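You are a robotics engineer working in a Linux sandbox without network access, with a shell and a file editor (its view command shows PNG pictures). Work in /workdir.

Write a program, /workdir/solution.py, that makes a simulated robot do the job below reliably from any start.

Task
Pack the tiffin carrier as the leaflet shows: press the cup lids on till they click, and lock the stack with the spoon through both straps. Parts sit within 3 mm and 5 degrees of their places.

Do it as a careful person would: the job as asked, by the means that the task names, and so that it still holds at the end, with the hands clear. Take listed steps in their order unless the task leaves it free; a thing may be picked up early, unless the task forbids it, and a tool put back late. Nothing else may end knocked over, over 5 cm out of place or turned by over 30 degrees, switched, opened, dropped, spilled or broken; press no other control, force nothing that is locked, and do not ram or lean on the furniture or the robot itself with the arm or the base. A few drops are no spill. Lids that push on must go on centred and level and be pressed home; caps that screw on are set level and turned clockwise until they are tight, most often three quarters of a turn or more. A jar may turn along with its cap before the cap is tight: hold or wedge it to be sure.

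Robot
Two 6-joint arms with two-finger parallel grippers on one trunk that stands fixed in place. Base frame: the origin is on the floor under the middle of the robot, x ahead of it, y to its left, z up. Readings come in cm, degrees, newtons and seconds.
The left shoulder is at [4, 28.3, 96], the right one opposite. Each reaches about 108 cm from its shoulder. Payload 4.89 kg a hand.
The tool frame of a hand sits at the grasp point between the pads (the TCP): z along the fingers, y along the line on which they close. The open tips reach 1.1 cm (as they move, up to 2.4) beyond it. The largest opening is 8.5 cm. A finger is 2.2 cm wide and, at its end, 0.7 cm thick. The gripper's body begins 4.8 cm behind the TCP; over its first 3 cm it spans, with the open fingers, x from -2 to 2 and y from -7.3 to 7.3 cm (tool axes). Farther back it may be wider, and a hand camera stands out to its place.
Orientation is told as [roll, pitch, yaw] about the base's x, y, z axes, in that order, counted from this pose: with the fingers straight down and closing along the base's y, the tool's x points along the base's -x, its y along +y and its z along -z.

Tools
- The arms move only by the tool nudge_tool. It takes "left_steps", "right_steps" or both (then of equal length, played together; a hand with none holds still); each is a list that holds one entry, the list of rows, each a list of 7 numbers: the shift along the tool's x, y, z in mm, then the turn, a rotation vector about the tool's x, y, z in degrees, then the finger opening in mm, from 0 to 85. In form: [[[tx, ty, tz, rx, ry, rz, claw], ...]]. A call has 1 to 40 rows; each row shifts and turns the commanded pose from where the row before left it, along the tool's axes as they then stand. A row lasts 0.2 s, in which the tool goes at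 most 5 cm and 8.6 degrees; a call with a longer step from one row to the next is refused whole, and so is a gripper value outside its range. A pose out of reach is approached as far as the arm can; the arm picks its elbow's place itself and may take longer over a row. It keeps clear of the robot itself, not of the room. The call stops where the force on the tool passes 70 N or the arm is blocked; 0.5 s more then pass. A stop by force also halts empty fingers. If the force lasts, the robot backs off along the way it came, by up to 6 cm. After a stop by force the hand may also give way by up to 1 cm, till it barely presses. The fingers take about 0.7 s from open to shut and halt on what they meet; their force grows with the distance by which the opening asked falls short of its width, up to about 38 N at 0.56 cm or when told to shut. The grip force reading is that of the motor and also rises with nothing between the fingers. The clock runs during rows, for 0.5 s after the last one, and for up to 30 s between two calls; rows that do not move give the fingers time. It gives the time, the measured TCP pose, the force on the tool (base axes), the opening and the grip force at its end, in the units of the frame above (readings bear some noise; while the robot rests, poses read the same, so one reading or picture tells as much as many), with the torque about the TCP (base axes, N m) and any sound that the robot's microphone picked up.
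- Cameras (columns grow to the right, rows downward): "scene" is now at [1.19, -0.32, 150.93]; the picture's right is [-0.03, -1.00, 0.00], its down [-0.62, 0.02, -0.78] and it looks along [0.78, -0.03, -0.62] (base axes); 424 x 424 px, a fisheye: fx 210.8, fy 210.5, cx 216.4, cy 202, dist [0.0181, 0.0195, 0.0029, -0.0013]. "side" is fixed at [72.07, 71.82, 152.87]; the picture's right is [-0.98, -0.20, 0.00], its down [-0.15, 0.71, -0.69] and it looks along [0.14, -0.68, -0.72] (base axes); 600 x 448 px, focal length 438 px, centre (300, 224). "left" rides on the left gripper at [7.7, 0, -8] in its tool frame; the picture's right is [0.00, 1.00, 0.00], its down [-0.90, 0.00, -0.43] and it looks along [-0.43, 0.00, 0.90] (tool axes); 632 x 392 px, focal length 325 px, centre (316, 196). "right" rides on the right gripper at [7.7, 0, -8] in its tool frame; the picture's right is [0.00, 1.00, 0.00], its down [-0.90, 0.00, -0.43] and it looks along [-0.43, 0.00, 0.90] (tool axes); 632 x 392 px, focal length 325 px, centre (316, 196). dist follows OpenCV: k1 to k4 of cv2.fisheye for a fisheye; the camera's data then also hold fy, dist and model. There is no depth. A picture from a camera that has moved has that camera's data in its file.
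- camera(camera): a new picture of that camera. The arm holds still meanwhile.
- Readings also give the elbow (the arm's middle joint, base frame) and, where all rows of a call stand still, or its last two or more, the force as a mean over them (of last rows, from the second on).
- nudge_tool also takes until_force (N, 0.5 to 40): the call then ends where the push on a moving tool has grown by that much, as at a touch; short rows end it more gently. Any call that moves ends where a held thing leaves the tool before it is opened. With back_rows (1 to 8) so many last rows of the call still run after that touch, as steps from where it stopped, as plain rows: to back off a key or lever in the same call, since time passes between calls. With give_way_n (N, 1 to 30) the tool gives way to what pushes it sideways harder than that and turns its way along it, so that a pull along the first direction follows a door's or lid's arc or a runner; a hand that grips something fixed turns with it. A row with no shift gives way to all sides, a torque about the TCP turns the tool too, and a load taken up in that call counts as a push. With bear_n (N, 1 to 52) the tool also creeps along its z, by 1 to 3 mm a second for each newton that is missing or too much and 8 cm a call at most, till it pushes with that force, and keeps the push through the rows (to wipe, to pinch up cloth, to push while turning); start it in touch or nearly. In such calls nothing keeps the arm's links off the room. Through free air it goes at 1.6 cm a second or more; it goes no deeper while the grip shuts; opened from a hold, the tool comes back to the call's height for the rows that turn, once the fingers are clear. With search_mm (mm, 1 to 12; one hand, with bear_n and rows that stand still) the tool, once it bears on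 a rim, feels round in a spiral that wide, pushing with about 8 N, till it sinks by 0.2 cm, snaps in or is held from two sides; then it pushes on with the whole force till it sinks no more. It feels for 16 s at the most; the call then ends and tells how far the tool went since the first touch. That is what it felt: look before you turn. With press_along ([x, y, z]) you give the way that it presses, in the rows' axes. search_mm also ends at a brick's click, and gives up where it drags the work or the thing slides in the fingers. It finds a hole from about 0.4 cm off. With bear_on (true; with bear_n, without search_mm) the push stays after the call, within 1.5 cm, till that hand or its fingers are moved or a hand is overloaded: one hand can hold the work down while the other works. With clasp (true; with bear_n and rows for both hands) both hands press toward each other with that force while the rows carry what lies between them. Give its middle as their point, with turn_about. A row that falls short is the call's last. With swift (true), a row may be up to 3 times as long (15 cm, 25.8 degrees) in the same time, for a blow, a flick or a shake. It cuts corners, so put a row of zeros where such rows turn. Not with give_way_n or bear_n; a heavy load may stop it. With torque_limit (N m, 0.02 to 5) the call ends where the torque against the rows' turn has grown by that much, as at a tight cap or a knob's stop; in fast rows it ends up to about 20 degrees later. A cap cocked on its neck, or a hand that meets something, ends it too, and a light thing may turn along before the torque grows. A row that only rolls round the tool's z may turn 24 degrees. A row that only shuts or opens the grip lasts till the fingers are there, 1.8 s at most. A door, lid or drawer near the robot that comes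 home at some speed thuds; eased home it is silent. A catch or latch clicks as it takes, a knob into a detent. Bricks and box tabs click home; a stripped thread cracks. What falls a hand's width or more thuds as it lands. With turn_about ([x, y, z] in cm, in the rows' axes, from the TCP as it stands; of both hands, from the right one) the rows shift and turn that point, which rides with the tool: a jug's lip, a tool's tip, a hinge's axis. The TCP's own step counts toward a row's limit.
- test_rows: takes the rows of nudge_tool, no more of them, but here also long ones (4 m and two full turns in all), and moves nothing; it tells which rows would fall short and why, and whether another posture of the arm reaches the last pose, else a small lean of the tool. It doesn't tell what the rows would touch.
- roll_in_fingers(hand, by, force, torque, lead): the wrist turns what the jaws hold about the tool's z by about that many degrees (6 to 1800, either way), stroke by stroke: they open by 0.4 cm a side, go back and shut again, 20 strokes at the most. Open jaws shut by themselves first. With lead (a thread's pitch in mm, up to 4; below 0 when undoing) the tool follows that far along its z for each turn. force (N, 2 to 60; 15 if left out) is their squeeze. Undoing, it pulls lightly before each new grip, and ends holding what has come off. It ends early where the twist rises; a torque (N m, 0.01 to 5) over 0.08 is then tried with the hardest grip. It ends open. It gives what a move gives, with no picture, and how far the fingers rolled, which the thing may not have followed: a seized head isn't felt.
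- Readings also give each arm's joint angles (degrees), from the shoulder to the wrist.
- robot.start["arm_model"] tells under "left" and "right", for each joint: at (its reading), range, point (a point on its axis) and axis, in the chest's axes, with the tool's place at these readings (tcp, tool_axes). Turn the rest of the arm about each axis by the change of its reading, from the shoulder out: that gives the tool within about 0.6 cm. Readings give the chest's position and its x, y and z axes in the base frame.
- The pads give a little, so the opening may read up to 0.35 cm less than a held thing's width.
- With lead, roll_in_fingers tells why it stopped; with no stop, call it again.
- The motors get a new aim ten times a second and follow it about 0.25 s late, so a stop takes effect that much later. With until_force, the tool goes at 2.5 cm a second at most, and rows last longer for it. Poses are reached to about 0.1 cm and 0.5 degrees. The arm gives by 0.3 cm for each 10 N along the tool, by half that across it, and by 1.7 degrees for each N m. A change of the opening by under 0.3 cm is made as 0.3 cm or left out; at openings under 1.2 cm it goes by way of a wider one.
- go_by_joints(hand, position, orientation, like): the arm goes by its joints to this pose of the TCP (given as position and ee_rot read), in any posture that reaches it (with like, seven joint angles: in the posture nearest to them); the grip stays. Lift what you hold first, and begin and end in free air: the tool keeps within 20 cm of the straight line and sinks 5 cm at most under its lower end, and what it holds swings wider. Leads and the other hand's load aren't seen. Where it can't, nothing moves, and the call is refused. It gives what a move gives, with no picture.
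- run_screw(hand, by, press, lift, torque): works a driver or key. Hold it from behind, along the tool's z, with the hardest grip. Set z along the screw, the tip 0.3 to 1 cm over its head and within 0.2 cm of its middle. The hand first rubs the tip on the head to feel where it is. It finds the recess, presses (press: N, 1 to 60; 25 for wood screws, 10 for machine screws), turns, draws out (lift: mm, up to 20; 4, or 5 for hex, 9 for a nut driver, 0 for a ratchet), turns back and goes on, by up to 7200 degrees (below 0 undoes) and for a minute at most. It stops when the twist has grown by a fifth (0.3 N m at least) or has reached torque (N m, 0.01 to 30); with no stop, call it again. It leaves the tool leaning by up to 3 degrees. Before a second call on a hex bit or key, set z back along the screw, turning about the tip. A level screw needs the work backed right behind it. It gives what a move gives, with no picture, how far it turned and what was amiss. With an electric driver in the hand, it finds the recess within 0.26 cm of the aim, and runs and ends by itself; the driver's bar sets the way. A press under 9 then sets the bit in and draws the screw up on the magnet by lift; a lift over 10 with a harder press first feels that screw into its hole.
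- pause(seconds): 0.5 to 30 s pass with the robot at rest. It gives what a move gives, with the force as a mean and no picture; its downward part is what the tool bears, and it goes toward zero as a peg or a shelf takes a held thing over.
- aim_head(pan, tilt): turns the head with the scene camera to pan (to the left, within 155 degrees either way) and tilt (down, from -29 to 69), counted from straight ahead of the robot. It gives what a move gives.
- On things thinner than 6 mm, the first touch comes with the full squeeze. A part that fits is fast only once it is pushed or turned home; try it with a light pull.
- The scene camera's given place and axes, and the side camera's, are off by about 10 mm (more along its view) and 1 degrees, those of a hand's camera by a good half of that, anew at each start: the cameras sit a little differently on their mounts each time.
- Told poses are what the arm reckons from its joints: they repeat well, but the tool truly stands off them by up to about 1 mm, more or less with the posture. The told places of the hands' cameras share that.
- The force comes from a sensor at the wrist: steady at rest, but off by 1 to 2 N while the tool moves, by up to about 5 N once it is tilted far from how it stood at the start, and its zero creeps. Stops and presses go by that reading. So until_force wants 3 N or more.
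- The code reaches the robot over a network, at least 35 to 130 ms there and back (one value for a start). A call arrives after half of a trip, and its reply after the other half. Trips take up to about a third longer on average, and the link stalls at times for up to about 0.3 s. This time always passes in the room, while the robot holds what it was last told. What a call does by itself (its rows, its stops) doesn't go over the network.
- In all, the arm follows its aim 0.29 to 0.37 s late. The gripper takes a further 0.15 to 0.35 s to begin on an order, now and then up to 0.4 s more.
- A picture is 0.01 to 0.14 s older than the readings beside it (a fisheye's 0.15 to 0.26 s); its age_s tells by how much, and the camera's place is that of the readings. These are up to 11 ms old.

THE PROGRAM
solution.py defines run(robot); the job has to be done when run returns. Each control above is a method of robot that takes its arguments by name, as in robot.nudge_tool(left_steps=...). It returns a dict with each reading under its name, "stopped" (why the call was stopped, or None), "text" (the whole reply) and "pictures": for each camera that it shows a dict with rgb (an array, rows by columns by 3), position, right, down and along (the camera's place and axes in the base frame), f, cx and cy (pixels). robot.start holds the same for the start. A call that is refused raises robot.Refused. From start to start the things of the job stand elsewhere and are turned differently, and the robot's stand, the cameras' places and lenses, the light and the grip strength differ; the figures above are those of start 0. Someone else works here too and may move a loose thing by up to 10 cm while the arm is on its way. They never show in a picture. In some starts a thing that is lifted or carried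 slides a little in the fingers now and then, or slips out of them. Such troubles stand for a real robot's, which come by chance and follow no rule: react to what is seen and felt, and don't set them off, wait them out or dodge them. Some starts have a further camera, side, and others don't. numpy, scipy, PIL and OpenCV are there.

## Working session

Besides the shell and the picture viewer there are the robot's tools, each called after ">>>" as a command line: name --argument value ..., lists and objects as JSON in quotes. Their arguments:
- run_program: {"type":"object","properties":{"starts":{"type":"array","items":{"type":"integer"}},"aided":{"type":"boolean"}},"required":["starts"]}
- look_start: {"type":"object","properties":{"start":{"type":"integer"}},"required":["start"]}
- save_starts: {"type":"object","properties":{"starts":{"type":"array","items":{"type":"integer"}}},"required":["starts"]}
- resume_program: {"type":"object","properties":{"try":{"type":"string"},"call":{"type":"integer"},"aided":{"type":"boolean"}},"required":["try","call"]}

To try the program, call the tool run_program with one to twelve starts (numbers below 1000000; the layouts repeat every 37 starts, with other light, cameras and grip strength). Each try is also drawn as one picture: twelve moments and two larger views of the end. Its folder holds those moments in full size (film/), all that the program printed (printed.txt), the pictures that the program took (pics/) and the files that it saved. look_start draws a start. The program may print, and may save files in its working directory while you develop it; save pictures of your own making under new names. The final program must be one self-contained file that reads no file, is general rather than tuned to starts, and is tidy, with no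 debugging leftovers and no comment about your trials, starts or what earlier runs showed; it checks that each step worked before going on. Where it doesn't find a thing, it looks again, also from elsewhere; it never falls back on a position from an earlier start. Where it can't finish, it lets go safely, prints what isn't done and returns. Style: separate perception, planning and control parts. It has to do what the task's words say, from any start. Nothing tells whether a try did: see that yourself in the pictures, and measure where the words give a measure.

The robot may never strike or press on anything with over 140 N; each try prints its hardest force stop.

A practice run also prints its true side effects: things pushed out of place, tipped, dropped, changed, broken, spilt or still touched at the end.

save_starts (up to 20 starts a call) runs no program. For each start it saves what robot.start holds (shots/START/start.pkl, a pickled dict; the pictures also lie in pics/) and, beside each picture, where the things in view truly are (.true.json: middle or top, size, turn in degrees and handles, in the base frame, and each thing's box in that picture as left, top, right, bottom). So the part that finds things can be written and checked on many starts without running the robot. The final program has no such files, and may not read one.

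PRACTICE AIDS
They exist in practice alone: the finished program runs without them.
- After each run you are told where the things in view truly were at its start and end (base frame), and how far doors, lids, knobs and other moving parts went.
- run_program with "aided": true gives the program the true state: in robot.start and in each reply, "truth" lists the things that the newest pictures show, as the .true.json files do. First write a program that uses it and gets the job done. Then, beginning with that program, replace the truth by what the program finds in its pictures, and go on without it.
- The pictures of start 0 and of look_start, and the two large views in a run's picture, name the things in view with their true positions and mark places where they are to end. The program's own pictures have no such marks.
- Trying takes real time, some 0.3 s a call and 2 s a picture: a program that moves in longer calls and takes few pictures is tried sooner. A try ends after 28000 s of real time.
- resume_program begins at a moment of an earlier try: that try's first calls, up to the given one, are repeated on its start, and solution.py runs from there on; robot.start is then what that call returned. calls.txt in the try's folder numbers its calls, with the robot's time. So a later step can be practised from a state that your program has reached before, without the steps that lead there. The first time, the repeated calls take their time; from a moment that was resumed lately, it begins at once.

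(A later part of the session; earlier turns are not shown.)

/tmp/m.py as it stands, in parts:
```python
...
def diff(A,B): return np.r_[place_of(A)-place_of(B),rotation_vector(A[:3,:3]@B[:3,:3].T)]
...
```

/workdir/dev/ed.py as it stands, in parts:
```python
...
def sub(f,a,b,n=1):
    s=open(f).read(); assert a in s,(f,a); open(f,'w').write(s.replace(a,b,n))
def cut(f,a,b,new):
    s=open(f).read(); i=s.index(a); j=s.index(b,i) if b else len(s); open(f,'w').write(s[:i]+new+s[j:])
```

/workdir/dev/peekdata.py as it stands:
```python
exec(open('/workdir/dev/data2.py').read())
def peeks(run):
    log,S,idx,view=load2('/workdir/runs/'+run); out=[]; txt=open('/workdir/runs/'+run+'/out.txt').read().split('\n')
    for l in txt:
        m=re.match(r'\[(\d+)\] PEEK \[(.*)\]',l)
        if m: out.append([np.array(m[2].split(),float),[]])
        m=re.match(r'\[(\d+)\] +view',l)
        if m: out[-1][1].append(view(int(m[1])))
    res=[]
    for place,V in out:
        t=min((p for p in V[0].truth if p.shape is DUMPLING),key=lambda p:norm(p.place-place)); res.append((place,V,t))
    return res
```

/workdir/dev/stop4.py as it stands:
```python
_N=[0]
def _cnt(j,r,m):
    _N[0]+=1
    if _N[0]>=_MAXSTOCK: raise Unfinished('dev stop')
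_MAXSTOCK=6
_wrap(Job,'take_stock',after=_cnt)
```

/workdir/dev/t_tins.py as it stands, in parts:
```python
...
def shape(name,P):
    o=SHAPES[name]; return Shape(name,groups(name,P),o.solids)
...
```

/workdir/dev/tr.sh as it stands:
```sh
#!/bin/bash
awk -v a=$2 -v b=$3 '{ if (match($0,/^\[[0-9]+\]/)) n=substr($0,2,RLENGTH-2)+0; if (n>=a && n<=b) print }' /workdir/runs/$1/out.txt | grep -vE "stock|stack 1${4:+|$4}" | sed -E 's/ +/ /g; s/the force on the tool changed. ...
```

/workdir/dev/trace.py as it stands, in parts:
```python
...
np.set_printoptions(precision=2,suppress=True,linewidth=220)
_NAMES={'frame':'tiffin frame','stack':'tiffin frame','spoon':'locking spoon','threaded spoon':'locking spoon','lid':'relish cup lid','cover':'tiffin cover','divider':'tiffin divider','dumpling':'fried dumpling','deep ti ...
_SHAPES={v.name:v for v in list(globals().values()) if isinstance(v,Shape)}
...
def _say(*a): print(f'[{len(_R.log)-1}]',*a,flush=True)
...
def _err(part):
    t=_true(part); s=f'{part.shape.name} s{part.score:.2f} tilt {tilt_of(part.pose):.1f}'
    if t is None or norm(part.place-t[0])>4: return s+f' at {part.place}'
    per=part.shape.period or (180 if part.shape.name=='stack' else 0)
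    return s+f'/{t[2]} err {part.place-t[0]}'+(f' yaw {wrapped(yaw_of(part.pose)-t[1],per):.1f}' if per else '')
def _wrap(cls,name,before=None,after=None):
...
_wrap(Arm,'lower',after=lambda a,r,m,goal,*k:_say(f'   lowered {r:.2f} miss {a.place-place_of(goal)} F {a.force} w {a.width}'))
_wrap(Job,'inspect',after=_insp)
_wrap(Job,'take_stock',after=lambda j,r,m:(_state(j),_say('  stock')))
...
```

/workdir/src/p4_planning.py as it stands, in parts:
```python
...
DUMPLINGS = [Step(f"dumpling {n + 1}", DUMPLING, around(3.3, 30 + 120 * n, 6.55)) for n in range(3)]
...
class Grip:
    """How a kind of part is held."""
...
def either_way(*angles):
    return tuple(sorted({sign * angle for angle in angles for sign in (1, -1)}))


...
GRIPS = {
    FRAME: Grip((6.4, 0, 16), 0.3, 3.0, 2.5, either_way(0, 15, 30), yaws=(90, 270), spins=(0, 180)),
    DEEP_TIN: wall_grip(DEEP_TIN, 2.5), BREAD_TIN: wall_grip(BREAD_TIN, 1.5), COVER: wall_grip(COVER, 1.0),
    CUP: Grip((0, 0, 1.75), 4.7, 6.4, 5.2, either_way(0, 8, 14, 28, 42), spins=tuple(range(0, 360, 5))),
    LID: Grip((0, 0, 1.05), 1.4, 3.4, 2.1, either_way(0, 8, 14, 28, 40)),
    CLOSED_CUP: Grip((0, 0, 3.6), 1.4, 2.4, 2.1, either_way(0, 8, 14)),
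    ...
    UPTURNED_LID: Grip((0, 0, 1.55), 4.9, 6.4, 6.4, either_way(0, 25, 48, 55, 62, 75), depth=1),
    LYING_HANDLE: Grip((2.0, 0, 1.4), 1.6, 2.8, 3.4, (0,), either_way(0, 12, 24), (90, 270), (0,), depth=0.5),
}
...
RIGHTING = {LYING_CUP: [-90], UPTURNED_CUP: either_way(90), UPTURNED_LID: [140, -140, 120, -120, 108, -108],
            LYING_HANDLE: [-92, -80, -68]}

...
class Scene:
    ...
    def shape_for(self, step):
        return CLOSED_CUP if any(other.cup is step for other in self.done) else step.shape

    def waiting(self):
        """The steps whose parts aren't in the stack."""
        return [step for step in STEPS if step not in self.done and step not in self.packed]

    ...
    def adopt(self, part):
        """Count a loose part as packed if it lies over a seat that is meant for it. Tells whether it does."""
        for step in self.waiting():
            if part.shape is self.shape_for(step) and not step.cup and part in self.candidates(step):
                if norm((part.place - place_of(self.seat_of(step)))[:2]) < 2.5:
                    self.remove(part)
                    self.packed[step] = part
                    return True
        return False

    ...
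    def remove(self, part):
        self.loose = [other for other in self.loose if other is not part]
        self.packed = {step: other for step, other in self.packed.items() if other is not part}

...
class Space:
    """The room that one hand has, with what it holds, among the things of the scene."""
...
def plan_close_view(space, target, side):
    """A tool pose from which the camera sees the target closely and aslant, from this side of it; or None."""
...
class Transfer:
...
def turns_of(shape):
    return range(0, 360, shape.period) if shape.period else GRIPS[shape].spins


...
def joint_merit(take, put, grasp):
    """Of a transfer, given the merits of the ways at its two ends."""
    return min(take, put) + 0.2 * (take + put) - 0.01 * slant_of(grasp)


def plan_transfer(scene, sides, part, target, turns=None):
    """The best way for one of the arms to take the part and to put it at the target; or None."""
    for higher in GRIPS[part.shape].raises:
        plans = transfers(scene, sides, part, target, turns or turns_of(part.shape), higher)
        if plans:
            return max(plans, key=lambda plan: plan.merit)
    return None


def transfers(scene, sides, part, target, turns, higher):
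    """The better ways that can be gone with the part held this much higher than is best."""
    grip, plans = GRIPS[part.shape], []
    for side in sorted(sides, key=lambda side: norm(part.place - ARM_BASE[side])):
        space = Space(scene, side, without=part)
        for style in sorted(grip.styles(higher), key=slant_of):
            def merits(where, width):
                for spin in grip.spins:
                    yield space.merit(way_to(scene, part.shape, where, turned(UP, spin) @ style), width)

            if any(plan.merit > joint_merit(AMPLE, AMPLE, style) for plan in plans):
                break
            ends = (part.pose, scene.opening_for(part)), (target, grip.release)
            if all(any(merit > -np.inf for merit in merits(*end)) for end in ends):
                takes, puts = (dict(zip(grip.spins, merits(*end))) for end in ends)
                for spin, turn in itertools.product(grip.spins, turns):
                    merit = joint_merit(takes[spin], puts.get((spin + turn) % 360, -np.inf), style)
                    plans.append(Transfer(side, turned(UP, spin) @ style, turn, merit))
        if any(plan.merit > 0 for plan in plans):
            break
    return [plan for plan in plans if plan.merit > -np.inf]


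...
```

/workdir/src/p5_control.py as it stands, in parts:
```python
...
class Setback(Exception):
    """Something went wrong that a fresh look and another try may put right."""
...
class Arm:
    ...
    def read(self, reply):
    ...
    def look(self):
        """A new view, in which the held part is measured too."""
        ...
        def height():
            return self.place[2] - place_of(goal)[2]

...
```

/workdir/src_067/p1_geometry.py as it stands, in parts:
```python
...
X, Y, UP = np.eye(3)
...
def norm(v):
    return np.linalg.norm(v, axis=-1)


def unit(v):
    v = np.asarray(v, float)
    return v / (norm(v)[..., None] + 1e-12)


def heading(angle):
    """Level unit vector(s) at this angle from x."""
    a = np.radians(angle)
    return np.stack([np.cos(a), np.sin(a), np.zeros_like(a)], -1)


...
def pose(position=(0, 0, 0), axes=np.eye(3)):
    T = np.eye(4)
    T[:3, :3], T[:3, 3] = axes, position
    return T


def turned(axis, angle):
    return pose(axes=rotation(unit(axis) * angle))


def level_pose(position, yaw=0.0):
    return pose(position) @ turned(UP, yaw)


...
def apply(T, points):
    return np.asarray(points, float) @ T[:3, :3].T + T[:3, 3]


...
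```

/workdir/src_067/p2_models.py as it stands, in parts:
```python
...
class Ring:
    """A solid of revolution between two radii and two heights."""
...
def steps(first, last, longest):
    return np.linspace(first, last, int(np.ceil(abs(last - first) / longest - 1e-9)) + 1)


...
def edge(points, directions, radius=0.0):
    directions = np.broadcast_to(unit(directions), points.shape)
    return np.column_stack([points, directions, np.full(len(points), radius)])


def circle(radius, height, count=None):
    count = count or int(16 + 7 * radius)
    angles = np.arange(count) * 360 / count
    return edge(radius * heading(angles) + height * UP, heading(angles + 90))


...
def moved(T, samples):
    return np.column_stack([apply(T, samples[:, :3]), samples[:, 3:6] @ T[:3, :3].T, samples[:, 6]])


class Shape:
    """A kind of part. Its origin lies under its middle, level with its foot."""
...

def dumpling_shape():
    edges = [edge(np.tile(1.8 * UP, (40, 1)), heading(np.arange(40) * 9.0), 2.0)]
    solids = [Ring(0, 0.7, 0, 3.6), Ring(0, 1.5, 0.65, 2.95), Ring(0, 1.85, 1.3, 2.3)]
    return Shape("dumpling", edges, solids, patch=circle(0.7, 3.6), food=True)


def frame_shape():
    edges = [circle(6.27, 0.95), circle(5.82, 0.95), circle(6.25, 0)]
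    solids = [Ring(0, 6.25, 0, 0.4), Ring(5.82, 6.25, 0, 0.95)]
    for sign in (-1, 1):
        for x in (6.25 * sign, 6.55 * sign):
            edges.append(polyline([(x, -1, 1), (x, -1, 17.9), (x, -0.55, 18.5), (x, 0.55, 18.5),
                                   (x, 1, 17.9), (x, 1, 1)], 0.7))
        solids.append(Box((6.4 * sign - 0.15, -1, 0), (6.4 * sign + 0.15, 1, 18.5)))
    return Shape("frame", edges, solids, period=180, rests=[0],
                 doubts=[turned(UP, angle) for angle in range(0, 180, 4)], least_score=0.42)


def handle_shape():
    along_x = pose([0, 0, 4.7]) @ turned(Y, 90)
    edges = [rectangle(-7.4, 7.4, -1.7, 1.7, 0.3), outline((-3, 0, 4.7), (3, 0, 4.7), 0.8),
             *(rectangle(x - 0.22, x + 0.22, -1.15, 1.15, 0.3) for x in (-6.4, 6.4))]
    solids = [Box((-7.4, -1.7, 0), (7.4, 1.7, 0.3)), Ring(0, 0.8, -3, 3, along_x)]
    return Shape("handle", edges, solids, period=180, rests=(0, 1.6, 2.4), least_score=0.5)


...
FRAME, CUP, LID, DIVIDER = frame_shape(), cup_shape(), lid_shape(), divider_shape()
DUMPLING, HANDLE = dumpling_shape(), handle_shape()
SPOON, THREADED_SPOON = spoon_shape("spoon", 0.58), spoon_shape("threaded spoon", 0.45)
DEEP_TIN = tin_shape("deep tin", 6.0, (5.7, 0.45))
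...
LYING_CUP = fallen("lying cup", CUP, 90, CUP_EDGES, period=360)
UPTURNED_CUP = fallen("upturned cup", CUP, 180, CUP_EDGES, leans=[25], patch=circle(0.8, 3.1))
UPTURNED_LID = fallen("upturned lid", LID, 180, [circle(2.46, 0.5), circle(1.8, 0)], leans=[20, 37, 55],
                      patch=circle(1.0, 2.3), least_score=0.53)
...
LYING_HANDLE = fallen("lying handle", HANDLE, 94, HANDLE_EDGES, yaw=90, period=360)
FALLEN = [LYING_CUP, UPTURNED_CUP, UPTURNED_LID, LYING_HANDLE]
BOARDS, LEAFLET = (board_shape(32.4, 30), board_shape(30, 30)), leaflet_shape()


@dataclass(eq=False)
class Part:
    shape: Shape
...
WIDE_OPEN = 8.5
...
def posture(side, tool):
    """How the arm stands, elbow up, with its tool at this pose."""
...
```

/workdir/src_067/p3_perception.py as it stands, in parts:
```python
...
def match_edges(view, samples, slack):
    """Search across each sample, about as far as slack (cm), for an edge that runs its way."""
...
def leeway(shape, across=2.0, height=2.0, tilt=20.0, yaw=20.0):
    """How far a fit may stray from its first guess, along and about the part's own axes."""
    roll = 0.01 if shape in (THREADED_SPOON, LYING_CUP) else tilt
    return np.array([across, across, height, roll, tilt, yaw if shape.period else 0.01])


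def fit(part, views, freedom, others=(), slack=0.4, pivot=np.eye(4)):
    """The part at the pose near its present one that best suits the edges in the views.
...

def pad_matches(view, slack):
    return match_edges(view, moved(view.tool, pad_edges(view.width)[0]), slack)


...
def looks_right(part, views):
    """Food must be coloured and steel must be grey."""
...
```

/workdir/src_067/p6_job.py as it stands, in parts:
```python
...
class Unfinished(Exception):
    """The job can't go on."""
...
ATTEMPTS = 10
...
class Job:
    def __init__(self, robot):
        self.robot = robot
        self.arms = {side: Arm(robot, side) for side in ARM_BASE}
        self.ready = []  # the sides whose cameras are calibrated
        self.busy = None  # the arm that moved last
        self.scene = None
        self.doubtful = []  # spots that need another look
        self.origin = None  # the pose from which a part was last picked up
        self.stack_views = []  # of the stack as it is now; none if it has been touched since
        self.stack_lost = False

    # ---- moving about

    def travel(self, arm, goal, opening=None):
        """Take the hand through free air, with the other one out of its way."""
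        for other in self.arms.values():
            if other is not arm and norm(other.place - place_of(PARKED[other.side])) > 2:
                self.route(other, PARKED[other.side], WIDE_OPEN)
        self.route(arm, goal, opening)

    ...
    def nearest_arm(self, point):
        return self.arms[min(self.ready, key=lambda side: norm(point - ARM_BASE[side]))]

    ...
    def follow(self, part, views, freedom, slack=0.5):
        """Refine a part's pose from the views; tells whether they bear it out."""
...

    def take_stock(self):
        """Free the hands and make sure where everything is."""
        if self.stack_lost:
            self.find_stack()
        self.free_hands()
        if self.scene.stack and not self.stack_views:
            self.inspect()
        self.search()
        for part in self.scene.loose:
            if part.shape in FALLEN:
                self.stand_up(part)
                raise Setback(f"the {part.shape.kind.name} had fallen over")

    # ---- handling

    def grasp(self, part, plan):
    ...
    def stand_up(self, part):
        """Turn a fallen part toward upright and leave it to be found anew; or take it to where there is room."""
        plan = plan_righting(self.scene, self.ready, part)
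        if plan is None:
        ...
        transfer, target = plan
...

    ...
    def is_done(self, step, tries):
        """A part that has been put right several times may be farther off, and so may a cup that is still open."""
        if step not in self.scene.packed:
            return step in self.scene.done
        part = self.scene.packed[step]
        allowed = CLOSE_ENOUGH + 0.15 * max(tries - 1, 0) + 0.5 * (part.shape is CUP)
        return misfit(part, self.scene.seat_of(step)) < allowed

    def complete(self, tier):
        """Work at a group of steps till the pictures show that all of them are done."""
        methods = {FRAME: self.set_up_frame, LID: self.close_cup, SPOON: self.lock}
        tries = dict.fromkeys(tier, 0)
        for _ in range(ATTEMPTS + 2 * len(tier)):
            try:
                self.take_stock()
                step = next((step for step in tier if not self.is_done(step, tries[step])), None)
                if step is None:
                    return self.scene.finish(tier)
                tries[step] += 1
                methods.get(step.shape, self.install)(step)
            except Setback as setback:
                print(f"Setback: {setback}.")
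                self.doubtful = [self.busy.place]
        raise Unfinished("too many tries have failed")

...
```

```bash
cd /workdir && cat > dev/t_roll.py <<'E'
exec(open('/workdir/dev/peekdata.py').read())
import os
from scipy.optimize import least_squares
DATA=[]
for run in ('068_start137','069_start144','070_start138'):
    for place,V,t in peeks(run):
        p=fit(Part(DUMPLING,pose(t.centre-1.8*UP)),V,leeway(DUMPLING,tilt=.01),slack=.3); DATA.append((t.tilt,p,V))
def measure(p,V,slack):
    out=[]
    for v in V:
        m=match_edges(v,moved(p.pose,p.shape.edges),slack); n=unit(m.points-p.middle); out.append((n,2+m.offsets/(m.slopes*n).sum(1),m.quality))
    return out
def axis(t,az): return (turned(UP,az)@turned(Y,t))[:3,2]
ang=np.arange(0,181,15.)
def res(P,obs,ax,mode):
    out=[]
    for n,h,q in obs:
        if mode=='radial':
            S=np.interp(np.degrees(np.arccos(np.clip(-(n@ax),-1,1))),ang,P); u=unit(n-np.linalg.lstsq(n,np.ones(len(n)),rcond=None)[0]/norm(np.linalg.lstsq(n,np.ones(len(n)),rcond=None)[0])**2)
            r=h-(S/np.maximum(u@u.T,.1)).min(1)
        else: r=h-np.interp(np.degrees(np.arccos(np.clip(-(n@ax),-1,1))),ang,P)
        w=np.sqrt(q); r=w*r; A=n*w[:,None]; out.append(r-A@np.linalg.lstsq(A,r,rcond=None)[0])
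    return np.concatenate(out)
for slack,mode in ((.1,'plain'),(.15,'plain'),(.25,'plain'),(.15,'radial')):
    D=[(t,measure(p,V,slack)) for t,p,V in DATA]; AZ=[0,0,192,0,0,192,0,0,342]
    P=np.interp(ang,[0,24,50,100,130,180],[1.9,2.08,2.11,1.98,1.98,1.9])
    P=least_squares(lambda x:np.concatenate([res(x,o,axis(t,az),mode)*(2 if t>2 else 1) for (t,o),az in zip(D,AZ)]+[[x[0]-x[-1],x[6]-2],.2*np.diff(x,2)]),P,loss='soft_l1',f_scale=.02).x
    print(slack,mode,np.round(P,2).tolist())
    for t,o in D:
        line=f't{t:4d} '
        for T in (0,38,72,104,141,180):
            c=[(np.minimum(np.abs(res(P,o,axis(T,az),mode)),.06).mean(),az) for az in (range(0,360,10) if T%180 else [0])]; line+=' %3d: %.0f@%3d |'%(T,min(c)[0]*1e4,min(c)[1])
        print(line)
E
OMP_NUM_THREADS=1 python3 dev/t_roll.py
```

```text
0.1 plain [1.9, 2.05, 2.1, 2.11, 2.09, 2.04, 2.0, 1.98, 2.0, 2.0, 1.99, 1.95, 1.9]
t   0    0: 202@  0 |  38: 235@300 |  72: 245@ 50 | 104: 235@240 | 141: 247@130 | 180: 209@  0 |
t   0    0: 203@  0 |  38: 263@120 |  72: 253@ 30 | 104: 238@ 70 | 141: 266@310 | 180: 212@  0 |
t 104    0: 233@  0 |  38: 221@120 |  72: 205@ 10 | 104: 164@190 | 141: 218@310 | 180: 230@  0 |
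t   0    0: 181@  0 |  38: 235@330 |  72: 221@220 | 104: 218@ 50 | 141: 240@300 | 180: 203@  0 |
t   0    0: 205@  0 |  38: 249@290 |  72: 253@ 50 | 104: 253@240 | 141: 268@130 | 180: 221@  0 |
t 141    0: 249@  0 |  38: 224@  0 |  72: 227@260 | 104: 236@100 | 141: 171@190 | 180: 250@  0 |
t   0    0: 174@  0 |  38: 232@330 |  72: 240@230 | 104: 229@ 50 | 141: 245@160 | 180: 189@  0 |
t   0    0: 192@  0 |  38: 257@ 10 |  72: 257@250 | 104: 239@ 80 | 141: 254@330 | 180: 204@  0 |
t  38    0: 241@  0 |  38: 180@340 |  72: 198@220 | 104: 219@ 40 | 141: 199@150 | 180: 237@  0 |
0.15 plain [1.89, 2.02, 2.08, 2.09, 2.08, 2.04, 2.0, 1.99, 2.01, 2.01, 2.01, 1.97, 1.89]
t   0    0: 229@  0 |  38: 262@300 |  72: 272@ 50 | 104: 260@230 | 141: 274@140 | 180: 243@  0 |
t   0    0: 261@  0 |  38: 297@120 |  72: 290@ 30 | 104: 276@ 70 | 141: 297@ 90 | 180: 269@  0 |
t 104    0: 243@  0 |  38: 234@  0 |  72: 219@ 20 | 104: 184@200 | 141: 228@310 | 180: 239@  0 |
t   0    0: 244@  0 |  38: 261@100 |  72: 262@220 | 104: 250@ 40 | 141: 276@270 | 180: 257@  0 |
t   0    0: 247@  0 |  38: 281@280 |  72: 278@ 50 | 104: 280@230 | 141: 293@130 | 180: 261@  0 |
t 141    0: 266@  0 |  38: 253@ 10 |  72: 255@110 | 104: 269@310 | 141: 192@190 | 180: 266@  0 |
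t   0    0: 213@  0 |  38: 269@100 |  72: 265@230 | 104: 270@270 | 141: 280@150 | 180: 230@  0 |
t   0    0: 239@  0 |  38: 301@250 |  72: 295@ 40 | 104: 283@200 | 141: 295@330 | 180: 254@  0 |
t  38    0: 272@  0 |  38: 219@340 |  72: 236@220 | 104: 256@290 | 141: 234@150 | 180: 266@  0 |
0.25 plain [1.87, 2.04, 2.12, 2.12, 2.1, 2.04, 2.0, 1.98, 2.0, 1.99, 2.0, 1.97, 1.87]
t   0    0: 304@  0 |  38: 330@310 |  72: 348@ 60 | 104: 337@230 | 141: 345@120 | 180: 324@  0 |
t   0    0: 352@  0 |  38: 357@ 20 |  72: 361@ 30 | 104: 350@ 70 | 141: 364@ 80 | 180: 361@  0 |
t 104    0: 299@  0 |  38: 310@ 10 |  72: 287@ 20 | 104: 279@190 | 141: 299@310 | 180: 295@  0 |
t   0    0: 352@  0 |  38: 358@140 |  72: 355@350 | 104: 342@ 30 | 141: 364@ 20 | 180: 353@  0 |
t   0    0: 317@  0 |  38: 342@ 30 |  72: 355@ 60 | 104: 351@130 | 141: 357@ 10 | 180: 331@  0 |
t 141    0: 346@  0 |  38: 344@ 90 |  72: 336@110 | 104: 334@300 | 141: 298@200 | 180: 348@  0 |
t   0    0: 296@  0 |  38: 324@ 50 |  72: 345@ 50 | 104: 343@220 | 141: 347@250 | 180: 307@  0 |
t   0    0: 337@  0 |  38: 375@ 20 |  72: 369@350 | 104: 359@210 | 141: 374@ 80 | 180: 345@  0 |
t  38    0: 340@  0 |  38: 317@340 |  72: 330@230 | 104: 333@ 20 | 141: 323@120 | 180: 330@  0 |
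0.15 radial [1.88, 2.06, 2.09, 2.1, 2.09, 2.04, 2.0, 1.98, 2.0, 1.99, 1.99, 1.96, 1.87]
t   0    0: 229@  0 |  38: 258@300 |  72: 268@ 50 | 104: 263@240 | 141: 280@120 | 180: 245@  0 |
t   0    0: 260@  0 |  38: 296@120 |  72: 288@ 20 | 104: 279@ 70 | 141: 300@310 | 180: 271@  0 |
t 104    0: 243@  0 |  38: 232@  0 |  72: 218@ 20 | 104: 184@200 | 141: 232@320 | 180: 240@  0 |
t   0    0: 244@  0 |  38: 260@100 |  72: 261@220 | 104: 250@ 40 | 141: 282@270 | 180: 258@  0 |
t   0    0: 247@  0 |  38: 277@290 |  72: 275@ 50 | 104: 283@340 | 141: 303@130 | 180: 263@  0 |
t 141    0: 267@  0 |  38: 242@ 10 |  72: 258@120 | 104: 265@300 | 141: 186@190 | 180: 268@  0 |
t   0    0: 213@  0 |  38: 269@ 90 |  72: 270@230 | 104: 269@ 30 | 141: 287@150 | 180: 231@  0 |
t   0    0: 238@  0 |  38: 299@250 |  72: 295@ 30 | 104: 282@210 | 141: 296@330 | 180: 255@  0 |
t  38    0: 273@  0 |  38: 218@330 |  72: 237@220 | 104: 255@290 | 141: 237@150 | 180: 266@  0 |
```

```bash
cd /workdir && sed -n '/^class Part/,/^def /p' src/p2_models.py | head -40; grep -n "is DUMPLING\|is not DUMPLING\|in FALLEN\|\*FALLEN" src/*.py | cut -c1-170; dev/tr.sh 067_start144 640 720
```

```text
class Part:
    shape: Shape
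    pose: np.ndarray
    score: float = 0.0  # how well the pictures bore this pose out, from 0 to 1
    redness: float = 0.0  # of a cup's relish

    @property
    def place(self):
        return place_of(self.pose)

    @property
    def middle(self):
        return apply(self.pose, self.shape.height / 2 * UP)

    @property
    def surface(self):
        return apply(self.pose, self.shape.surface)

    def hides(self, eye, points):
        back = inverse(self.pose)
        eye, points = apply(back, eye), apply(back, points)
        return np.any([solid.hides(eye, points) for solid in self.shape.solids], axis=0)


# The robot. MOUNT is the pose of a hand's camera in the tool frame.

ARM_BASE = {"left": np.array([6.0, 42.0, 96.0]), "right": np.array([6.0, -42.0, 96.0])}
MOUNT = pose([7.7, 0, -8]) @ turned(Y, -25.486) @ turned(UP, 90)
WIDE_OPEN = 8.5
SHORTEST_REACH, LONGEST_REACH, WIDEST_ROLL, WRIST_RADIUS = 24.0, 79.3, 168, 7.0


def fingertip(width):
src/p3_perception.py:190:    tolerance = 0.8 if part.shape is DUMPLING else 0.45  # its soft outline tells its height less well
src/p3_perception.py:207:    if held.shape is DUMPLING:  # too round to be measured from one side, but the score tells whether it is there
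src/p3_perception.py:439:        for shape in [*dict.fromkeys(missing), *(shape for shape in FALLEN if thorough and shape.kind in missing)]:
src/p3_perception.py:448:        for part in sorted(candidates, key=lambda part: (part.shape is DUMPLING, -part.score)):
src/p4_planning.py:230:        return [self.seat_of(DUMPLINGS[0])[2, 3]] * (part.shape is DUMPLING)
src/p5_control.py:74:            if self.held.shape is DUMPLING and view.held.score < 0.35 and self.grip_is_slack(0.2):
src/p5_control.py:157:        opening, soft = self.claw, part.shape is DUMPLING
src/p5_control.py:181:                  (0.0, 3.0, 0.08) if self.held.shape is DUMPLING else (-0.5, *slow)]
src/p6_job.py:96:                calibrate(views, [part for part in found if part.shape is not DUMPLING], 0.2)
src/p6_job.py:147:        if seen.score < part.shape.least_score - 0.07 or part.shape is DUMPLING and not looks_right(seen, views):
src/p6_job.py:201:            if part.shape in FALLEN:
src/p6_job.py:330:            if part.shape not in (SPOON, *FALLEN) and not scene.adopt(part):
[642] follow 2 True dumpling s0.59 tilt 0.0/0 err [0.06 0.05 0.15] raw s0.59 z 80.54 t 0.0
[646] REPLY stopped in row 1 (right hand): the held thing left the tool; the commanded pose is now the measured one 
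[654] held dumpling s0.45 tilt 0.2/0 err [0.06 0.06 0.11] moved [-0. 0. 0. -0. -0. 0.]
[658] held dumpling s0.49 tilt 0.2/0 err [0.08 0.02 0.12] moved [-0. 0. -0. 0. -0. -0.]
[658] stack 2 stack s0.51 tilt 0.0/0 err [0.15 0.13 0.05] yaw -0.4
[661] lowered -0.02 miss [ 0.04 -0.04 -0.02] F [-0.52 1.08 -0.17] w 3.84
[671] stack 3 stack s0.49 tilt 0.0/0 err [0.16 0.12 0.12] yaw -0.3
[671] SEAT divider s0.62 off [-0.07 0.12 0.02] tilt 0.5 yaw 0.7 misfit 0.47 true [-0.14 0.2 0. ] 0
[671] SEAT dumpling 2 s0.58 off [ 0.24 -0.64 0. ] tilt 0.0 yaw -0.0 misfit 2.27 true [ 0.18 -0.5 0. ] 141
[671] SEAT dumpling 1 s0.62 off [-0. 0.05 -0. ] tilt 0.0 yaw 0.0 misfit 0.17 true [-0.13 0.1 -0.1 ] 0
[671] PICK dumpling [76.34 3.15 80.55] right slant 12 merit -0.24 t=1130 sim=1516
[675] follow 2 True dumpling s0.53 tilt 0.0/141 err [0.03 0.06 0.05] raw s0.52 z 80.58 t 0.0
Setback: the hand touched something.
[684] stack 3 stack s0.50 tilt 0.0/0 err [0.17 0.11 0.13] yaw -0.3
[684] SEAT divider s0.64 off [-0.06 0.11 0.04] tilt 0.5 yaw 0.6 misfit 0.42 true [-0.14 0.2 0. ] 0
[684] SEAT dumpling 2 s0.55 off [ 0.21 -0.64 0. ] tilt 0.0 yaw -0.0 misfit 2.26 true [ 0.18 -0.5 0. ] 141
[684] SEAT dumpling 1 s0.60 off [-0. 0.04 -0. ] tilt 0.0 yaw 0.0 misfit 0.13 true [-0.13 0.1 -0.1 ] 0
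[684] look over [76.5 2.73 87.32] []
[697] now missing [] cover s0.65 tilt 0.0/0 err [ 0.03 -0.1 0. ]
[697] PICK dumpling [76.35 3.17 80.55] right slant 12 merit -0.25 t=1167 sim=1571
[704] follow 2 True dumpling s0.51 tilt 0.0/141 err [0.03 0.05 0.05] raw s0.49 z 80.55 t 0.0
Setback: the hand touched something.
[713] stack 3 stack s0.50 tilt 0.0/0 err [0.16 0.1 0.12] yaw -0.3
[713] SEAT divider s0.64 off [-0.06 0.11 0.04] tilt 0.5 yaw 0.7 misfit 0.43 true [-0.14 0.2 0. ] 0
[713] SEAT dumpling 2 s0.55 off [ 0.22 -0.65 0. ] tilt 0.0 yaw -0.0 misfit 2.27 true [ 0.18 -0.5 0. ] 141
[713] SEAT dumpling 1 s0.60 off [-0.01 0.04 -0. ] tilt 0.0 yaw 0.0 misfit 0.15 true [-0.13 0.1 -0.1 ] 0
[713] look over [76.53 2.71 87.34] []
```

```bash
cd /workdir && cat > /tmp/e.py <<'E'
exec(open('/workdir/dev/ed.py').read())
cut(p2,"def dumpling_shape():","def frame_shape():",'''def dumpling_shape(name, middle, **options):
    """A ball with its middle at this height."""
    edges = [edge(np.tile(middle * UP, (40, 1)), heading(np.arange(40) * 9.0), 2.0)]
    solids = [Ring(0, radius, middle - half, middle + half) for radius, half in ((0.7, 1.8), (1.5, 1.15), (1.85, 0.5))]
    return Shape(name, edges, solids, patch=circle(0.7, middle + 1.8), food=True, **options)


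''')
sub(p2,"DUMPLING, HANDLE = dumpling_shape(), handle_shape()\n",'''DUMPLING, HANDLE = dumpling_shape("dumpling", 1.8), handle_shape()
''')
sub(p2,"FALLEN = [LYING_CUP, UPTURNED_CUP, UPTURNED_LID, LYING_HANDLE]\n",'''FALLEN = [LYING_CUP, UPTURNED_CUP, UPTURNED_LID, LYING_HANDLE]
# A dumpling that has rolled rests at one of these tilts, which only shows in its outline from close by:
# that lies this far from its middle, at each 15 degrees from its flat bottom to its top.
ROLLED = {tilt: dumpling_shape("rolled dumpling", 1.95, kind=DUMPLING) for tilt in (38, 74, 104, 141)}
DUMPLING_PROFILE = [1.9, 2.05, 2.1, 2.11, 2.09, 2.04, 2.0, 1.98, 2.0, 2.0, 1.99, 1.95, 1.9]
''')
sub(p2,"    redness: float = 0.0  # of a cup's relish\n","    redness: float = 0.0  # of a cup's relish\n    examined: bool = False  # whether a dumpling has been seen from close by\n")
sub(p3,"0.8 if part.shape is DUMPLING","0.8 if part.shape.kind is DUMPLING")
sub(p3,"    if held.shape is DUMPLING:  # too round to be measured from one side, but the score tells whether it is there","    if held.shape.kind is DUMPLING:  # too round to be measured from one side; the score tells whether it is there")
sub(p3,"def pad_matches(",'''def roll_of(dumpling, views):
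    """The tilt that best explains a dumpling's outline in the views, and the bearing toward which it leans."""
    rolls = [(0, 0), *itertools.product(ROLLED, range(0, 360, 5))]
    bottoms = np.array([apply(turned(UP, way) @ turned(Y, tilt), -UP) for tilt, way in rolls])
    errors = np.zeros(len(rolls))
    for view in views:
        match = match_edges(view, moved(dumpling.pose, dumpling.shape.edges), 0.1)
        outward, weights = unit(match.points - dumpling.middle), np.sqrt(match.quality)[:, None]
        seen = 2.0 + match.offsets / (match.slopes * outward).sum(1)
        latitudes = np.degrees(np.arccos(np.clip(outward @ bottoms.T, -1, 1)))
        misses = weights * (seen[:, None] - np.interp(latitudes, steps(0, 180, 15), DUMPLING_PROFILE))
        shifts = np.linalg.lstsq(weights * outward, misses, rcond=None)[0]
        errors += np.minimum(abs(misses - weights * outward @ shifts), 0.06).sum(0)
    errors[0] *= 0.9  # in doubt it stands upright
    return rolls[errors.argmin()]


def pad_matches(''')
sub(p4,"    LYING_HANDLE: Grip((2.0","    **dict.fromkeys(ROLLED.values(), Grip((0, 0, 1.7), 3.7, 5.8, 4.6, either_way(0, 19, 37, 52, 64), yaws=(0, 180),\n                                          spins=(0,), depth=0.8)),\n    LYING_HANDLE: Grip((2.0")
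sub(p4,"            LYING_HANDLE: [-92, -80, -68]}","            LYING_HANDLE: [-92, -80, -68],\n            **{shape: [rest - tilt for rest in (0, *ROLLED) if rest < tilt] for tilt, shape in ROLLED.items()}}")
cut(p4,"    for higher in GRIPS[part.shape].raises:","def transfers(",'''    plans = []
    for higher in GRIPS[part.shape].raises:
        if all(plan.merit < 0 for plan in plans):
            plans += transfers(scene, sides, part, target, turns or turns_of(part.shape), higher)
    return max(plans, key=lambda plan: plan.merit, default=None)


''')
sub(p4,"merit = joint_merit(takes[spin], puts.get((spin + turn) % 360, -np.inf), style)\n","merit = joint_merit(takes[spin], puts.get((spin + turn) % 360, -np.inf), style)\n")
sub(p4,"plans.append(Transfer(side, turned(UP, spin) @ style, turn, merit))","plans.append(Transfer(side, turned(UP, spin) @ style, turn, merit - 0.1 * higher))")
sub(p4,"""        for step in self.waiting():
            if part.shape is self.shape_for(step) and not step.cup and part""","""        for step in self.waiting():
            if part.shape is self.shape_for(step) and step.shape not in (LID, DUMPLING) and part""")
sub(p5,"if self.held.shape is DUMPLING and view","if self.held.shape.kind is DUMPLING and view")
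sub(p5,"self.claw, part.shape is DUMPLING","self.claw, part.shape.kind is DUMPLING")
sub(p5,"if self.held.shape is DUMPLING else","if self.held.shape.kind is DUMPLING else")
sub(p6,"        if seen.score < part.shape.least_score - 0.07 or part.shape is DUMPLING and not looks_right(seen, views):\n            return False\n",
"        if seen.score < part.shape.least_score - 0.07:\n            return False\n        if part.shape.kind is DUMPLING and not looks_right(seen, views):\n            return False\n")
sub(p6,"""        for part in self.scene.loose:
            if part.shape in FALLEN:
                self.stand_up(part)
""","""        for part in self.scene.loose:
            if part.shape.kind is DUMPLING and self.scene.waiting()[0] in DUMPLINGS and not part.examined:
                self.examine(part)
            if part.shape in RIGHTING:
                part.examined = False
                self.stand_up(part)
""")
sub(p6,"    def take_stock(self):",'''    def examine(self, dumpling):
        """See from close by whether a dumpling has rolled off its flat bottom, and note it in its shape."""
        arm, views = self.nearest_arm(dumpling.place), []
        space = Space(self.scene, arm.side)
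        tools = [plan_close_view(space, dumpling.middle, side) for side in range(0, 360, 45)]
        for tool in sorted((tool for tool in tools if tool is not None), key=lambda T: posture(arm.side, T).roll):
            with contextlib.suppress(NoWay):
                self.travel(arm, tool, WIDE_OPEN)
                views.append(arm.look())
        tilt, way = 0, 0
        if len(views) > 2 and self.rolls_left:
            if not self.follow(dumpling, views, leeway(DUMPLING, tilt=0.01)):
                self.scene.remove(dumpling)
                raise Setback("the dumpling isn't where it was")
            tilt, way = roll_of(fit(dumpling, views, leeway(DUMPLING, tilt=0.01), slack=0.2), views)
        self.rolls_left -= tilt > 0
        dumpling.shape, dumpling.pose = ROLLED.get(tilt, DUMPLING), level_pose(dumpling.place, way)
        dumpling.examined = True

    def take_stock(self):''')
sub(p6,"        self.stack_lost = False\n\n","        self.stack_lost = False\n        self.rolls_left = 6  # how often a dumpling may still be turned toward upright\n\n")
sub(p6,"0.15 * max(tries - 1, 0)","0.15 * tries")
sub(p6,"                tries[step] += 1\n","                tries[step] += step in self.scene.packed\n")
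sub(p6,"range(ATTEMPTS + 2 * len(tier))","range(ATTEMPTS + 3 * len(tier))")
sub(tr,"'lying cup':'relish cup'","'rolled dumpling':'fried dumpling','lying cup':'relish cup'")
sub(tr,"_wrap(Job,'inspect'",'''_roll_of=roll_of
def roll_of(d,views):
    r=_roll_of(d,views); _say('ROLL',r,len(views),'ratio %.2f'%_RATIO[0],_err(d)); return r
_RATIO=[0]
import inspect as _in
exec(_in.getsource(_roll_of).replace('def roll_of','def _roll_of').replace("    errors[0] *=","    _RATIO[0]=errors[1:].min()/errors[0]\\n    errors[0] *=")) if False else None
_wrap(Job,'inspect\'''')
E
python3 /tmp/e.py; python3 - <<'E'
exec(open('/workdir/dev/ed.py').read())
cut(tr,"import inspect as _in","_wrap(Job,'inspect'","")
sub(tr,"_say('ROLL',r,len(views),'ratio %.2f'%_RATIO[0],_err(d))","_say('ROLL',r,len(views),_err(d))")
sub(tr,"_RATIO=[0]\n","")
E
grep -n "^def steps" -A4 src/p1_geometry.py; dev/resume.sh "067_start137:366 067_start144:363 067_start138:418" stop9 2>&1 | tail -1; sed 's/_MAXSTOCK=6/_MAXSTOCK=99/' dev/stop4.py > dev/stop9.py; cat >> dev/stop9.py <<'E'
_wrap(Scene,'finish',after=lambda s,r,m,t:(_ for _ in ()).throw(Unfinished('dev stop')))
E
dev/resume.sh "067_start137:366 067_start144:363 067_start138:418" stop9
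```

```text
cat: dev/stop9.py: No such file or directory
```

>>> resume_program --try "067_start137" --call 366 --aided true

```text
start 137: the program ran to its end; ended at 1396 s after 289 calls; force stops 0; side effects: none; picture: runs/071_start137/film.png
truly, at the start (base frame, cm): tiffin frame middle [85.3, 2.0, 83.2], turned 97.0 degrees; deep tiffin tin middle [74.6, 22.1, 78.6], turned -142.0 degrees; tiffin cover middle [70.0, 42.9, 76.6], turned 53.0 degrees; flatbread tin middle [95.3, 47.4, 77.3], turned 135.0 degrees; relish cup middle [70.0, -17.8, 77.1], turned 73.0 degrees; tiffin divider middle [91.8, -45.3, 77.4], turned 158.0 degrees; fried dumpling middle [89.0, -7.9, 75.9], turned -62.0 degrees; relish cup middle [69.9, -24.3, 77.1], turned 87.0 degrees; deep tiffin tin middle [91.8, 24.0, 78.6], turned 87.0 degrees; fried dumpling middle [84.9, -23.7, 77.4], turned 127.0 degrees; tiffin handle middle [91.5, -22.8, 79.1], turned -93.0 degrees; relish cup middle [72.0, -42.4, 77.1], turned -162.0 degrees; fried dumpling middle [78.1, -33.7, 77.4], turned 60.0 degrees; locking spoon middle [97.1, -26.6, 76.7], turned -93.0 degrees; relish cup lid middle [78.0, -17.0, 76.7], turned 87.0 degrees; relish cup lid middle [77.6, -24.8, 76.7], turned 87.0 degrees
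truly, at the end (base frame, cm): tiffin frame middle [74.7, 1.5, 83.2], turned 89.0 degrees; deep tiffin tin middle [74.7, 1.5, 77.4], turned 152.0 degrees; tiffin cover middle [70.0, 42.9, 76.6], turned 53.0 degrees; flatbread tin middle [95.3, 47.4, 77.3], turned 135.0 degrees; tiffin divider middle [76.1, 1.5, 82.2], turned -90.0 degrees; fried dumpling middle [76.2, 4.4, 82.2], turned 120.0 degrees; deep tiffin tin middle [74.6, 1.5, 82.9], turned 91.0 degrees; fried dumpling middle [71.4, 1.5, 82.2], turned 127.0 degrees; tiffin handle middle [91.5, -22.8, 79.1], turned -93.0 degrees; fried dumpling middle [76.4, -1.5, 82.2], turned -1.0 degrees; locking spoon middle [97.1, -26.6, 76.7], turned -93.0 degrees
Setback: the dumpling had fallen over.
Setback: the dumpling had fallen over.
Stopped: dev stop. Not done: flatbread tin, cover, handle, spoon
```

>>> resume_program --try "067_start144" --call 363 --aided true

```text
start 144: the program ran to its end; ended at 1447 s after 290 calls; force stops 0; side effects: none; picture: runs/072_start144/film.png
truly, at the start (base frame, cm): tiffin frame middle [81.9, 3.5, 83.2], turned 103.0 degrees; deep tiffin tin middle [76.1, 24.4, 78.6], turned 86.0 degrees; tiffin cover middle [71.0, 41.0, 76.6], turned 132.0 degrees; flatbread tin middle [90.6, 40.2, 77.4], turned -34.0 degrees; relish cup middle [71.0, -16.5, 77.1], turned 90.0 degrees; tiffin divider middle [89.7, -36.3, 77.4], turned 0.0 degrees; fried dumpling middle [80.5, -49.4, 75.9], turned -115.0 degrees; relish cup middle [86.4, -22.7, 77.1], turned 15.0 degrees; deep tiffin tin middle [91.2, 21.5, 78.6], turned 88.0 degrees; fried dumpling middle [70.7, -40.4, 77.4], turned -158.0 degrees; tiffin handle middle [92.5, -21.5, 79.1], turned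 -90.0 degrees; relish cup middle [71.0, -32.1, 77.1], turned 90.0 degrees; fried dumpling middle [85.9, -29.6, 77.4], turned 170.0 degrees; locking spoon middle [98.3, -24.9, 76.7], turned -90.0 degrees; relish cup lid middle [78.7, -16.5, 76.7], turned 90.0 degrees; relish cup lid middle [78.7, -24.3, 76.7], turned 90.0 degrees
truly, at the end (base frame, cm): tiffin frame middle [75.2, 0.4, 83.2], turned 91.0 degrees; deep tiffin tin middle [75.2, 0.4, 77.4], turned 18.0 degrees; tiffin cover middle [71.0, 41.0, 76.6], turned 132.0 degrees; flatbread tin middle [90.6, 40.2, 77.4], turned -34.0 degrees; tiffin divider middle [74.5, 1.6, 82.2], turned 31.0 degrees; fried dumpling middle [76.8, 3.3, 82.2], turned -169.0 degrees; deep tiffin tin middle [75.2, 0.4, 82.9], turned 90.0 degrees; fried dumpling middle [76.9, -2.5, 82.2], turned 153.0 degrees; tiffin handle middle [92.5, -21.5, 79.1], turned -90.0 degrees; fried dumpling middle [71.9, 0.4, 82.2], turned 170.0 degrees; locking spoon middle [98.3, -24.9, 76.7], turned -90.0 degrees
Setback: the dumpling had fallen over.
Setback: the dumpling had fallen over.
Stopped: dev stop. Not done: flatbread tin, cover, handle, spoon
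```

```bash
cd /workdir && for r in 071_start137 072_start144; do dev/tr.sh $r 0 999 "stack [23]|held" | grep -v "SEAT divider" | cut -c1-120; echo; done
```

```text
[21] ROLL (0, 0) 7 dumpling s0.60 tilt 0.0/0 err [-0.02 -0. -0.06]
[38] ROLL (0, 0) 7 dumpling s0.53 tilt 0.0/0 err [-0.04 0.01 -0.02]
[57] ROLL (104, 195) 6 dumpling s0.73 tilt 0.0/104 err [ 0.03 -0.02 -0.03]
[57] PICK rolled dumpling [89.05 -7.91 74. ] right slant 19 merit 0.91 t=51 sim=965
[63] follow 2 True rolled dumpling s0.76 tilt 0.0/104 err [-0.06 -0.01 -0.1 ] raw s0.77 z 74.04 t 0.0
[80] lowered 0.00 miss [-0.07 0.04 0. ] F [ 1.77 -5.24 -2.06] w 3.72
Setback: the dumpling had fallen over.
[91] look over [ 86.31 -16.32 85.89] ['dumpling']
[101] now missing [] dumpling s0.79 tilt 0.6/38 err [ 0.03 -0.04 0. ]
[125] ROLL (38, 105) 8 dumpling s0.72 tilt 0.0/38 err [ 0.02 -0. -0.07]
[125] PICK rolled dumpling [84.52 -9.49 74. ] right slant 19 merit 0.78 t=115 sim=1078
[129] follow 2 True rolled dumpling s0.74 tilt 0.0/38 err [ 0.04 0. -0.2 ] raw s0.75 z 74.04 t 0.0
[146] lowered -0.02 miss [ 0. 0.03 -0.02] F [ 1.33 -5.98 -2.47] w 3.72
Setback: the dumpling had fallen over.
[157] look over [ 86.09 -15.94 85.65] ['dumpling']
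[167] now missing [] dumpling s0.82 tilt 0.4/0 err [ 0.01 -0.01 0.04]
[180] ROLL (0, 0) 4 dumpling s0.72 tilt 0.0/0 err [ 0.03 -0.01 0.01]
[180] PICK dumpling [ 78.08 -33.71 75.6 ] right slant 12 merit 0.37 t=172 sim=1177
[185] follow 2 True dumpling s0.55 tilt 0.0/0 err [-0.06 -0. 0. ] raw s0.55 z 75.60 t 0.0
[206] lowered 0.02 miss [ 0.02 -0. 0.02] F [-1.15 1.22 0.93] w 3.77
[216] SEAT dumpling 1 s0.63 off [ 0.11 0.07 -0. ] tilt 0.0 yaw -0.0 misfit 0.43 true [ 0.11 0.1 -0.1 ] 0
[216] PICK dumpling [83.63 -6.41 74. ] right slant 12 merit 0.41 t=216 sim=1247
[221] follow 2 True dumpling s0.69 tilt 0.0/0 err [ 0.01 -0.02 0. ] raw s0.74 z 74.08 t 0.0
[241] lowered -0.01 miss [-0.05 0.01 -0.01] F [-0.19 -0.45 -0.38] w 3.77
[251] SEAT dumpling 1 s0.61 off [0.12 0.07 0. ] tilt 0.0 yaw -0.0 misfit 0.48 true [ 0.11 0.1 -0.1 ] 0
[251] SEAT dumpling 2 s0.64 off [-0.01 -0.12 -0. ] tilt 0.0 yaw -0.0 misfit 0.39 true [-0.07 -0.2 -0.1 ] 0
[251] PICK dumpling [ 84.85 -23.69 75.6 ] right slant 3 merit 0.31 t=260 sim=1316
[256] follow 2 True dumpling s0.75 tilt 0.0/0 err [-0.05 0.06 0. ] raw s0.77 z 75.66 t 0.0
[276] lowered -0.07 miss [ 0.03 -0.03 -0.07] F [-0.79 -0.22 0.08] w 3.77
[286] SEAT dumpling 1 s0.58 off [ 0.11 0.07 -0. ] tilt 0.0 yaw -0.0 misfit 0.45 true [ 0.11 0.1 -0.1 ] 0
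[286] SEAT dumpling 2 s0.62 off [-0.02 -0.12 -0. ] tilt 0.0 yaw -0.0 misfit 0.40 true [-0.07 -0.2 -0.1 ] 0
[286] SEAT dumpling 3 s0.59 off [ 0.04 0.05 -0. ] tilt 0.0 yaw -0.0 misfit 0.20 true [ 0.06 0. -0.1 ] 0
Stopped: dev stop. Not done: flatbread tin, cover, handle, spoon
[289] END t=305 cpu=22 sim=1396

[21] ROLL (0, 0) 7 dumpling s0.63 tilt 0.0/0 err [0.08 0.02 0. ]
[35] ROLL (0, 0) 7 dumpling s0.60 tilt 0.0/0 err [ 0.09 0.04 -0.01]
[52] ROLL (141, 195) 8 dumpling s0.74 tilt 0.0/141 err [0.04 0.01 0.03]
[52] PICK rolled dumpling [ 80.54 -49.41 74. ] right slant 37 merit 0.92 t=48 sim=977
[57] follow 2 True rolled dumpling s0.64 tilt 0.0/141 err [-0.03 -0.01 -0.1 ] raw s0.65 z 73.96 t 0.0
[73] lowered 0.01 miss [-0.01 0.03 0.01] F [-0.71 0.07 0.41] w 3.72
Setback: the dumpling had fallen over.
[84] look over [ 77.86 -51.73 86.1 ] ['dumpling']
[94] now missing [] dumpling s0.71 tilt 0.3/38 err [ 0.07 -0.06 0. ]
[109] ROLL (38, 75) 7 dumpling s0.67 tilt 0.0/38 err [ 0.05 -0.06 -0.07]
[109] PICK rolled dumpling [ 80.76 -40.6 75.6 ] right slant 37 merit 1.47 t=116 sim=1085
[114] follow 2 True rolled dumpling s0.70 tilt 0.0/38 err [ 0.06 0.01 -0.2 ] raw s0.72 z 75.66 t 0.0
[136] lowered 0.02 miss [ 0.03 -0.03 0.02] F [-0.75 0.01 -0.16] w 3.68
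Setback: the dumpling had fallen over.
[147] look over [ 80.6 -40.5 88.04] ['dumpling']
[158] now missing [] dumpling s0.68 tilt 0.7/0 err [0.06 0.06 0.04]
[173] ROLL (0, 0) 7 dumpling s0.64 tilt 0.0/0 err [ 0.05 0.04 -0.01]
[173] PICK dumpling [ 70.79 -40.38 75.6 ] right slant 12 merit 0.37 t=188 sim=1204
[178] follow 2 True dumpling s0.60 tilt 0.0/0 err [0.08 0.05 0. ] raw s0.64 z 75.68 t 0.0
[199] lowered -0.03 miss [ 0.05 -0.01 -0.03] F [-0.9 0.61 -0.66] w 3.76
[209] SEAT dumpling 1 s0.65 off [ 0.04 0.05 -0. ] tilt 0.0 yaw -0.0 misfit 0.21 true [ 0.07 -0. -0.1 ] 0
[209] PICK dumpling [ 80.75 -40.66 75.6 ] right slant 12 merit 0.41 t=238 sim=1280
[214] follow 2 True dumpling s0.57 tilt 0.0/0 err [0.01 0.07 0. ] raw s0.58 z 75.64 t 0.0
[235] lowered 0.01 miss [-0. 0.02 0.01] F [-0.21 0.2 -0.11] w 3.72
[245] SEAT dumpling 1 s0.61 off [ 0.03 0.06 -0. ] tilt 0.0 yaw -0.0 misfit 0.22 true [ 0.07 -0. -0.1 ] 0
[245] SEAT dumpling 2 s0.57 off [-0.05 -0. 0. ] tilt 0.0 yaw 0.0 misfit 0.16 true [-0.01 0. -0.1 ] 0
[245] PICK dumpling [ 86. -29.57 75.6 ] right slant 3 merit 0.31 t=287 sim=1357
[250] follow 2 True dumpling s0.64 tilt 0.0/0 err [0.1 0.03 0. ] raw s0.64 z 75.63 t 0.0
[277] lowered -0.04 miss [-0.03 0.04 -0.04] F [ 0.21 0.88 -0.38] w 3.68
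[287] SEAT dumpling 1 s0.60 off [ 0.03 0.05 -0. ] tilt 0.0 yaw -0.0 misfit 0.21 true [ 0.07 -0. -0.1 ] 0
[287] SEAT dumpling 2 s0.58 off [-0.06 -0. 0. ] tilt 0.0 yaw 0.0 misfit 0.21 true [-0.01 0. -0.1 ] 0
[287] SEAT dumpling 3 s0.61 off [-0.09 0. -0. ] tilt 0.0 yaw -0.0 misfit 0.30 true [-0.06 0. -0.1 ] 0
Stopped: dev stop. Not done: flatbread tin, cover, handle, spoon
[290] END t=341 cpu=28 sim=1447
```

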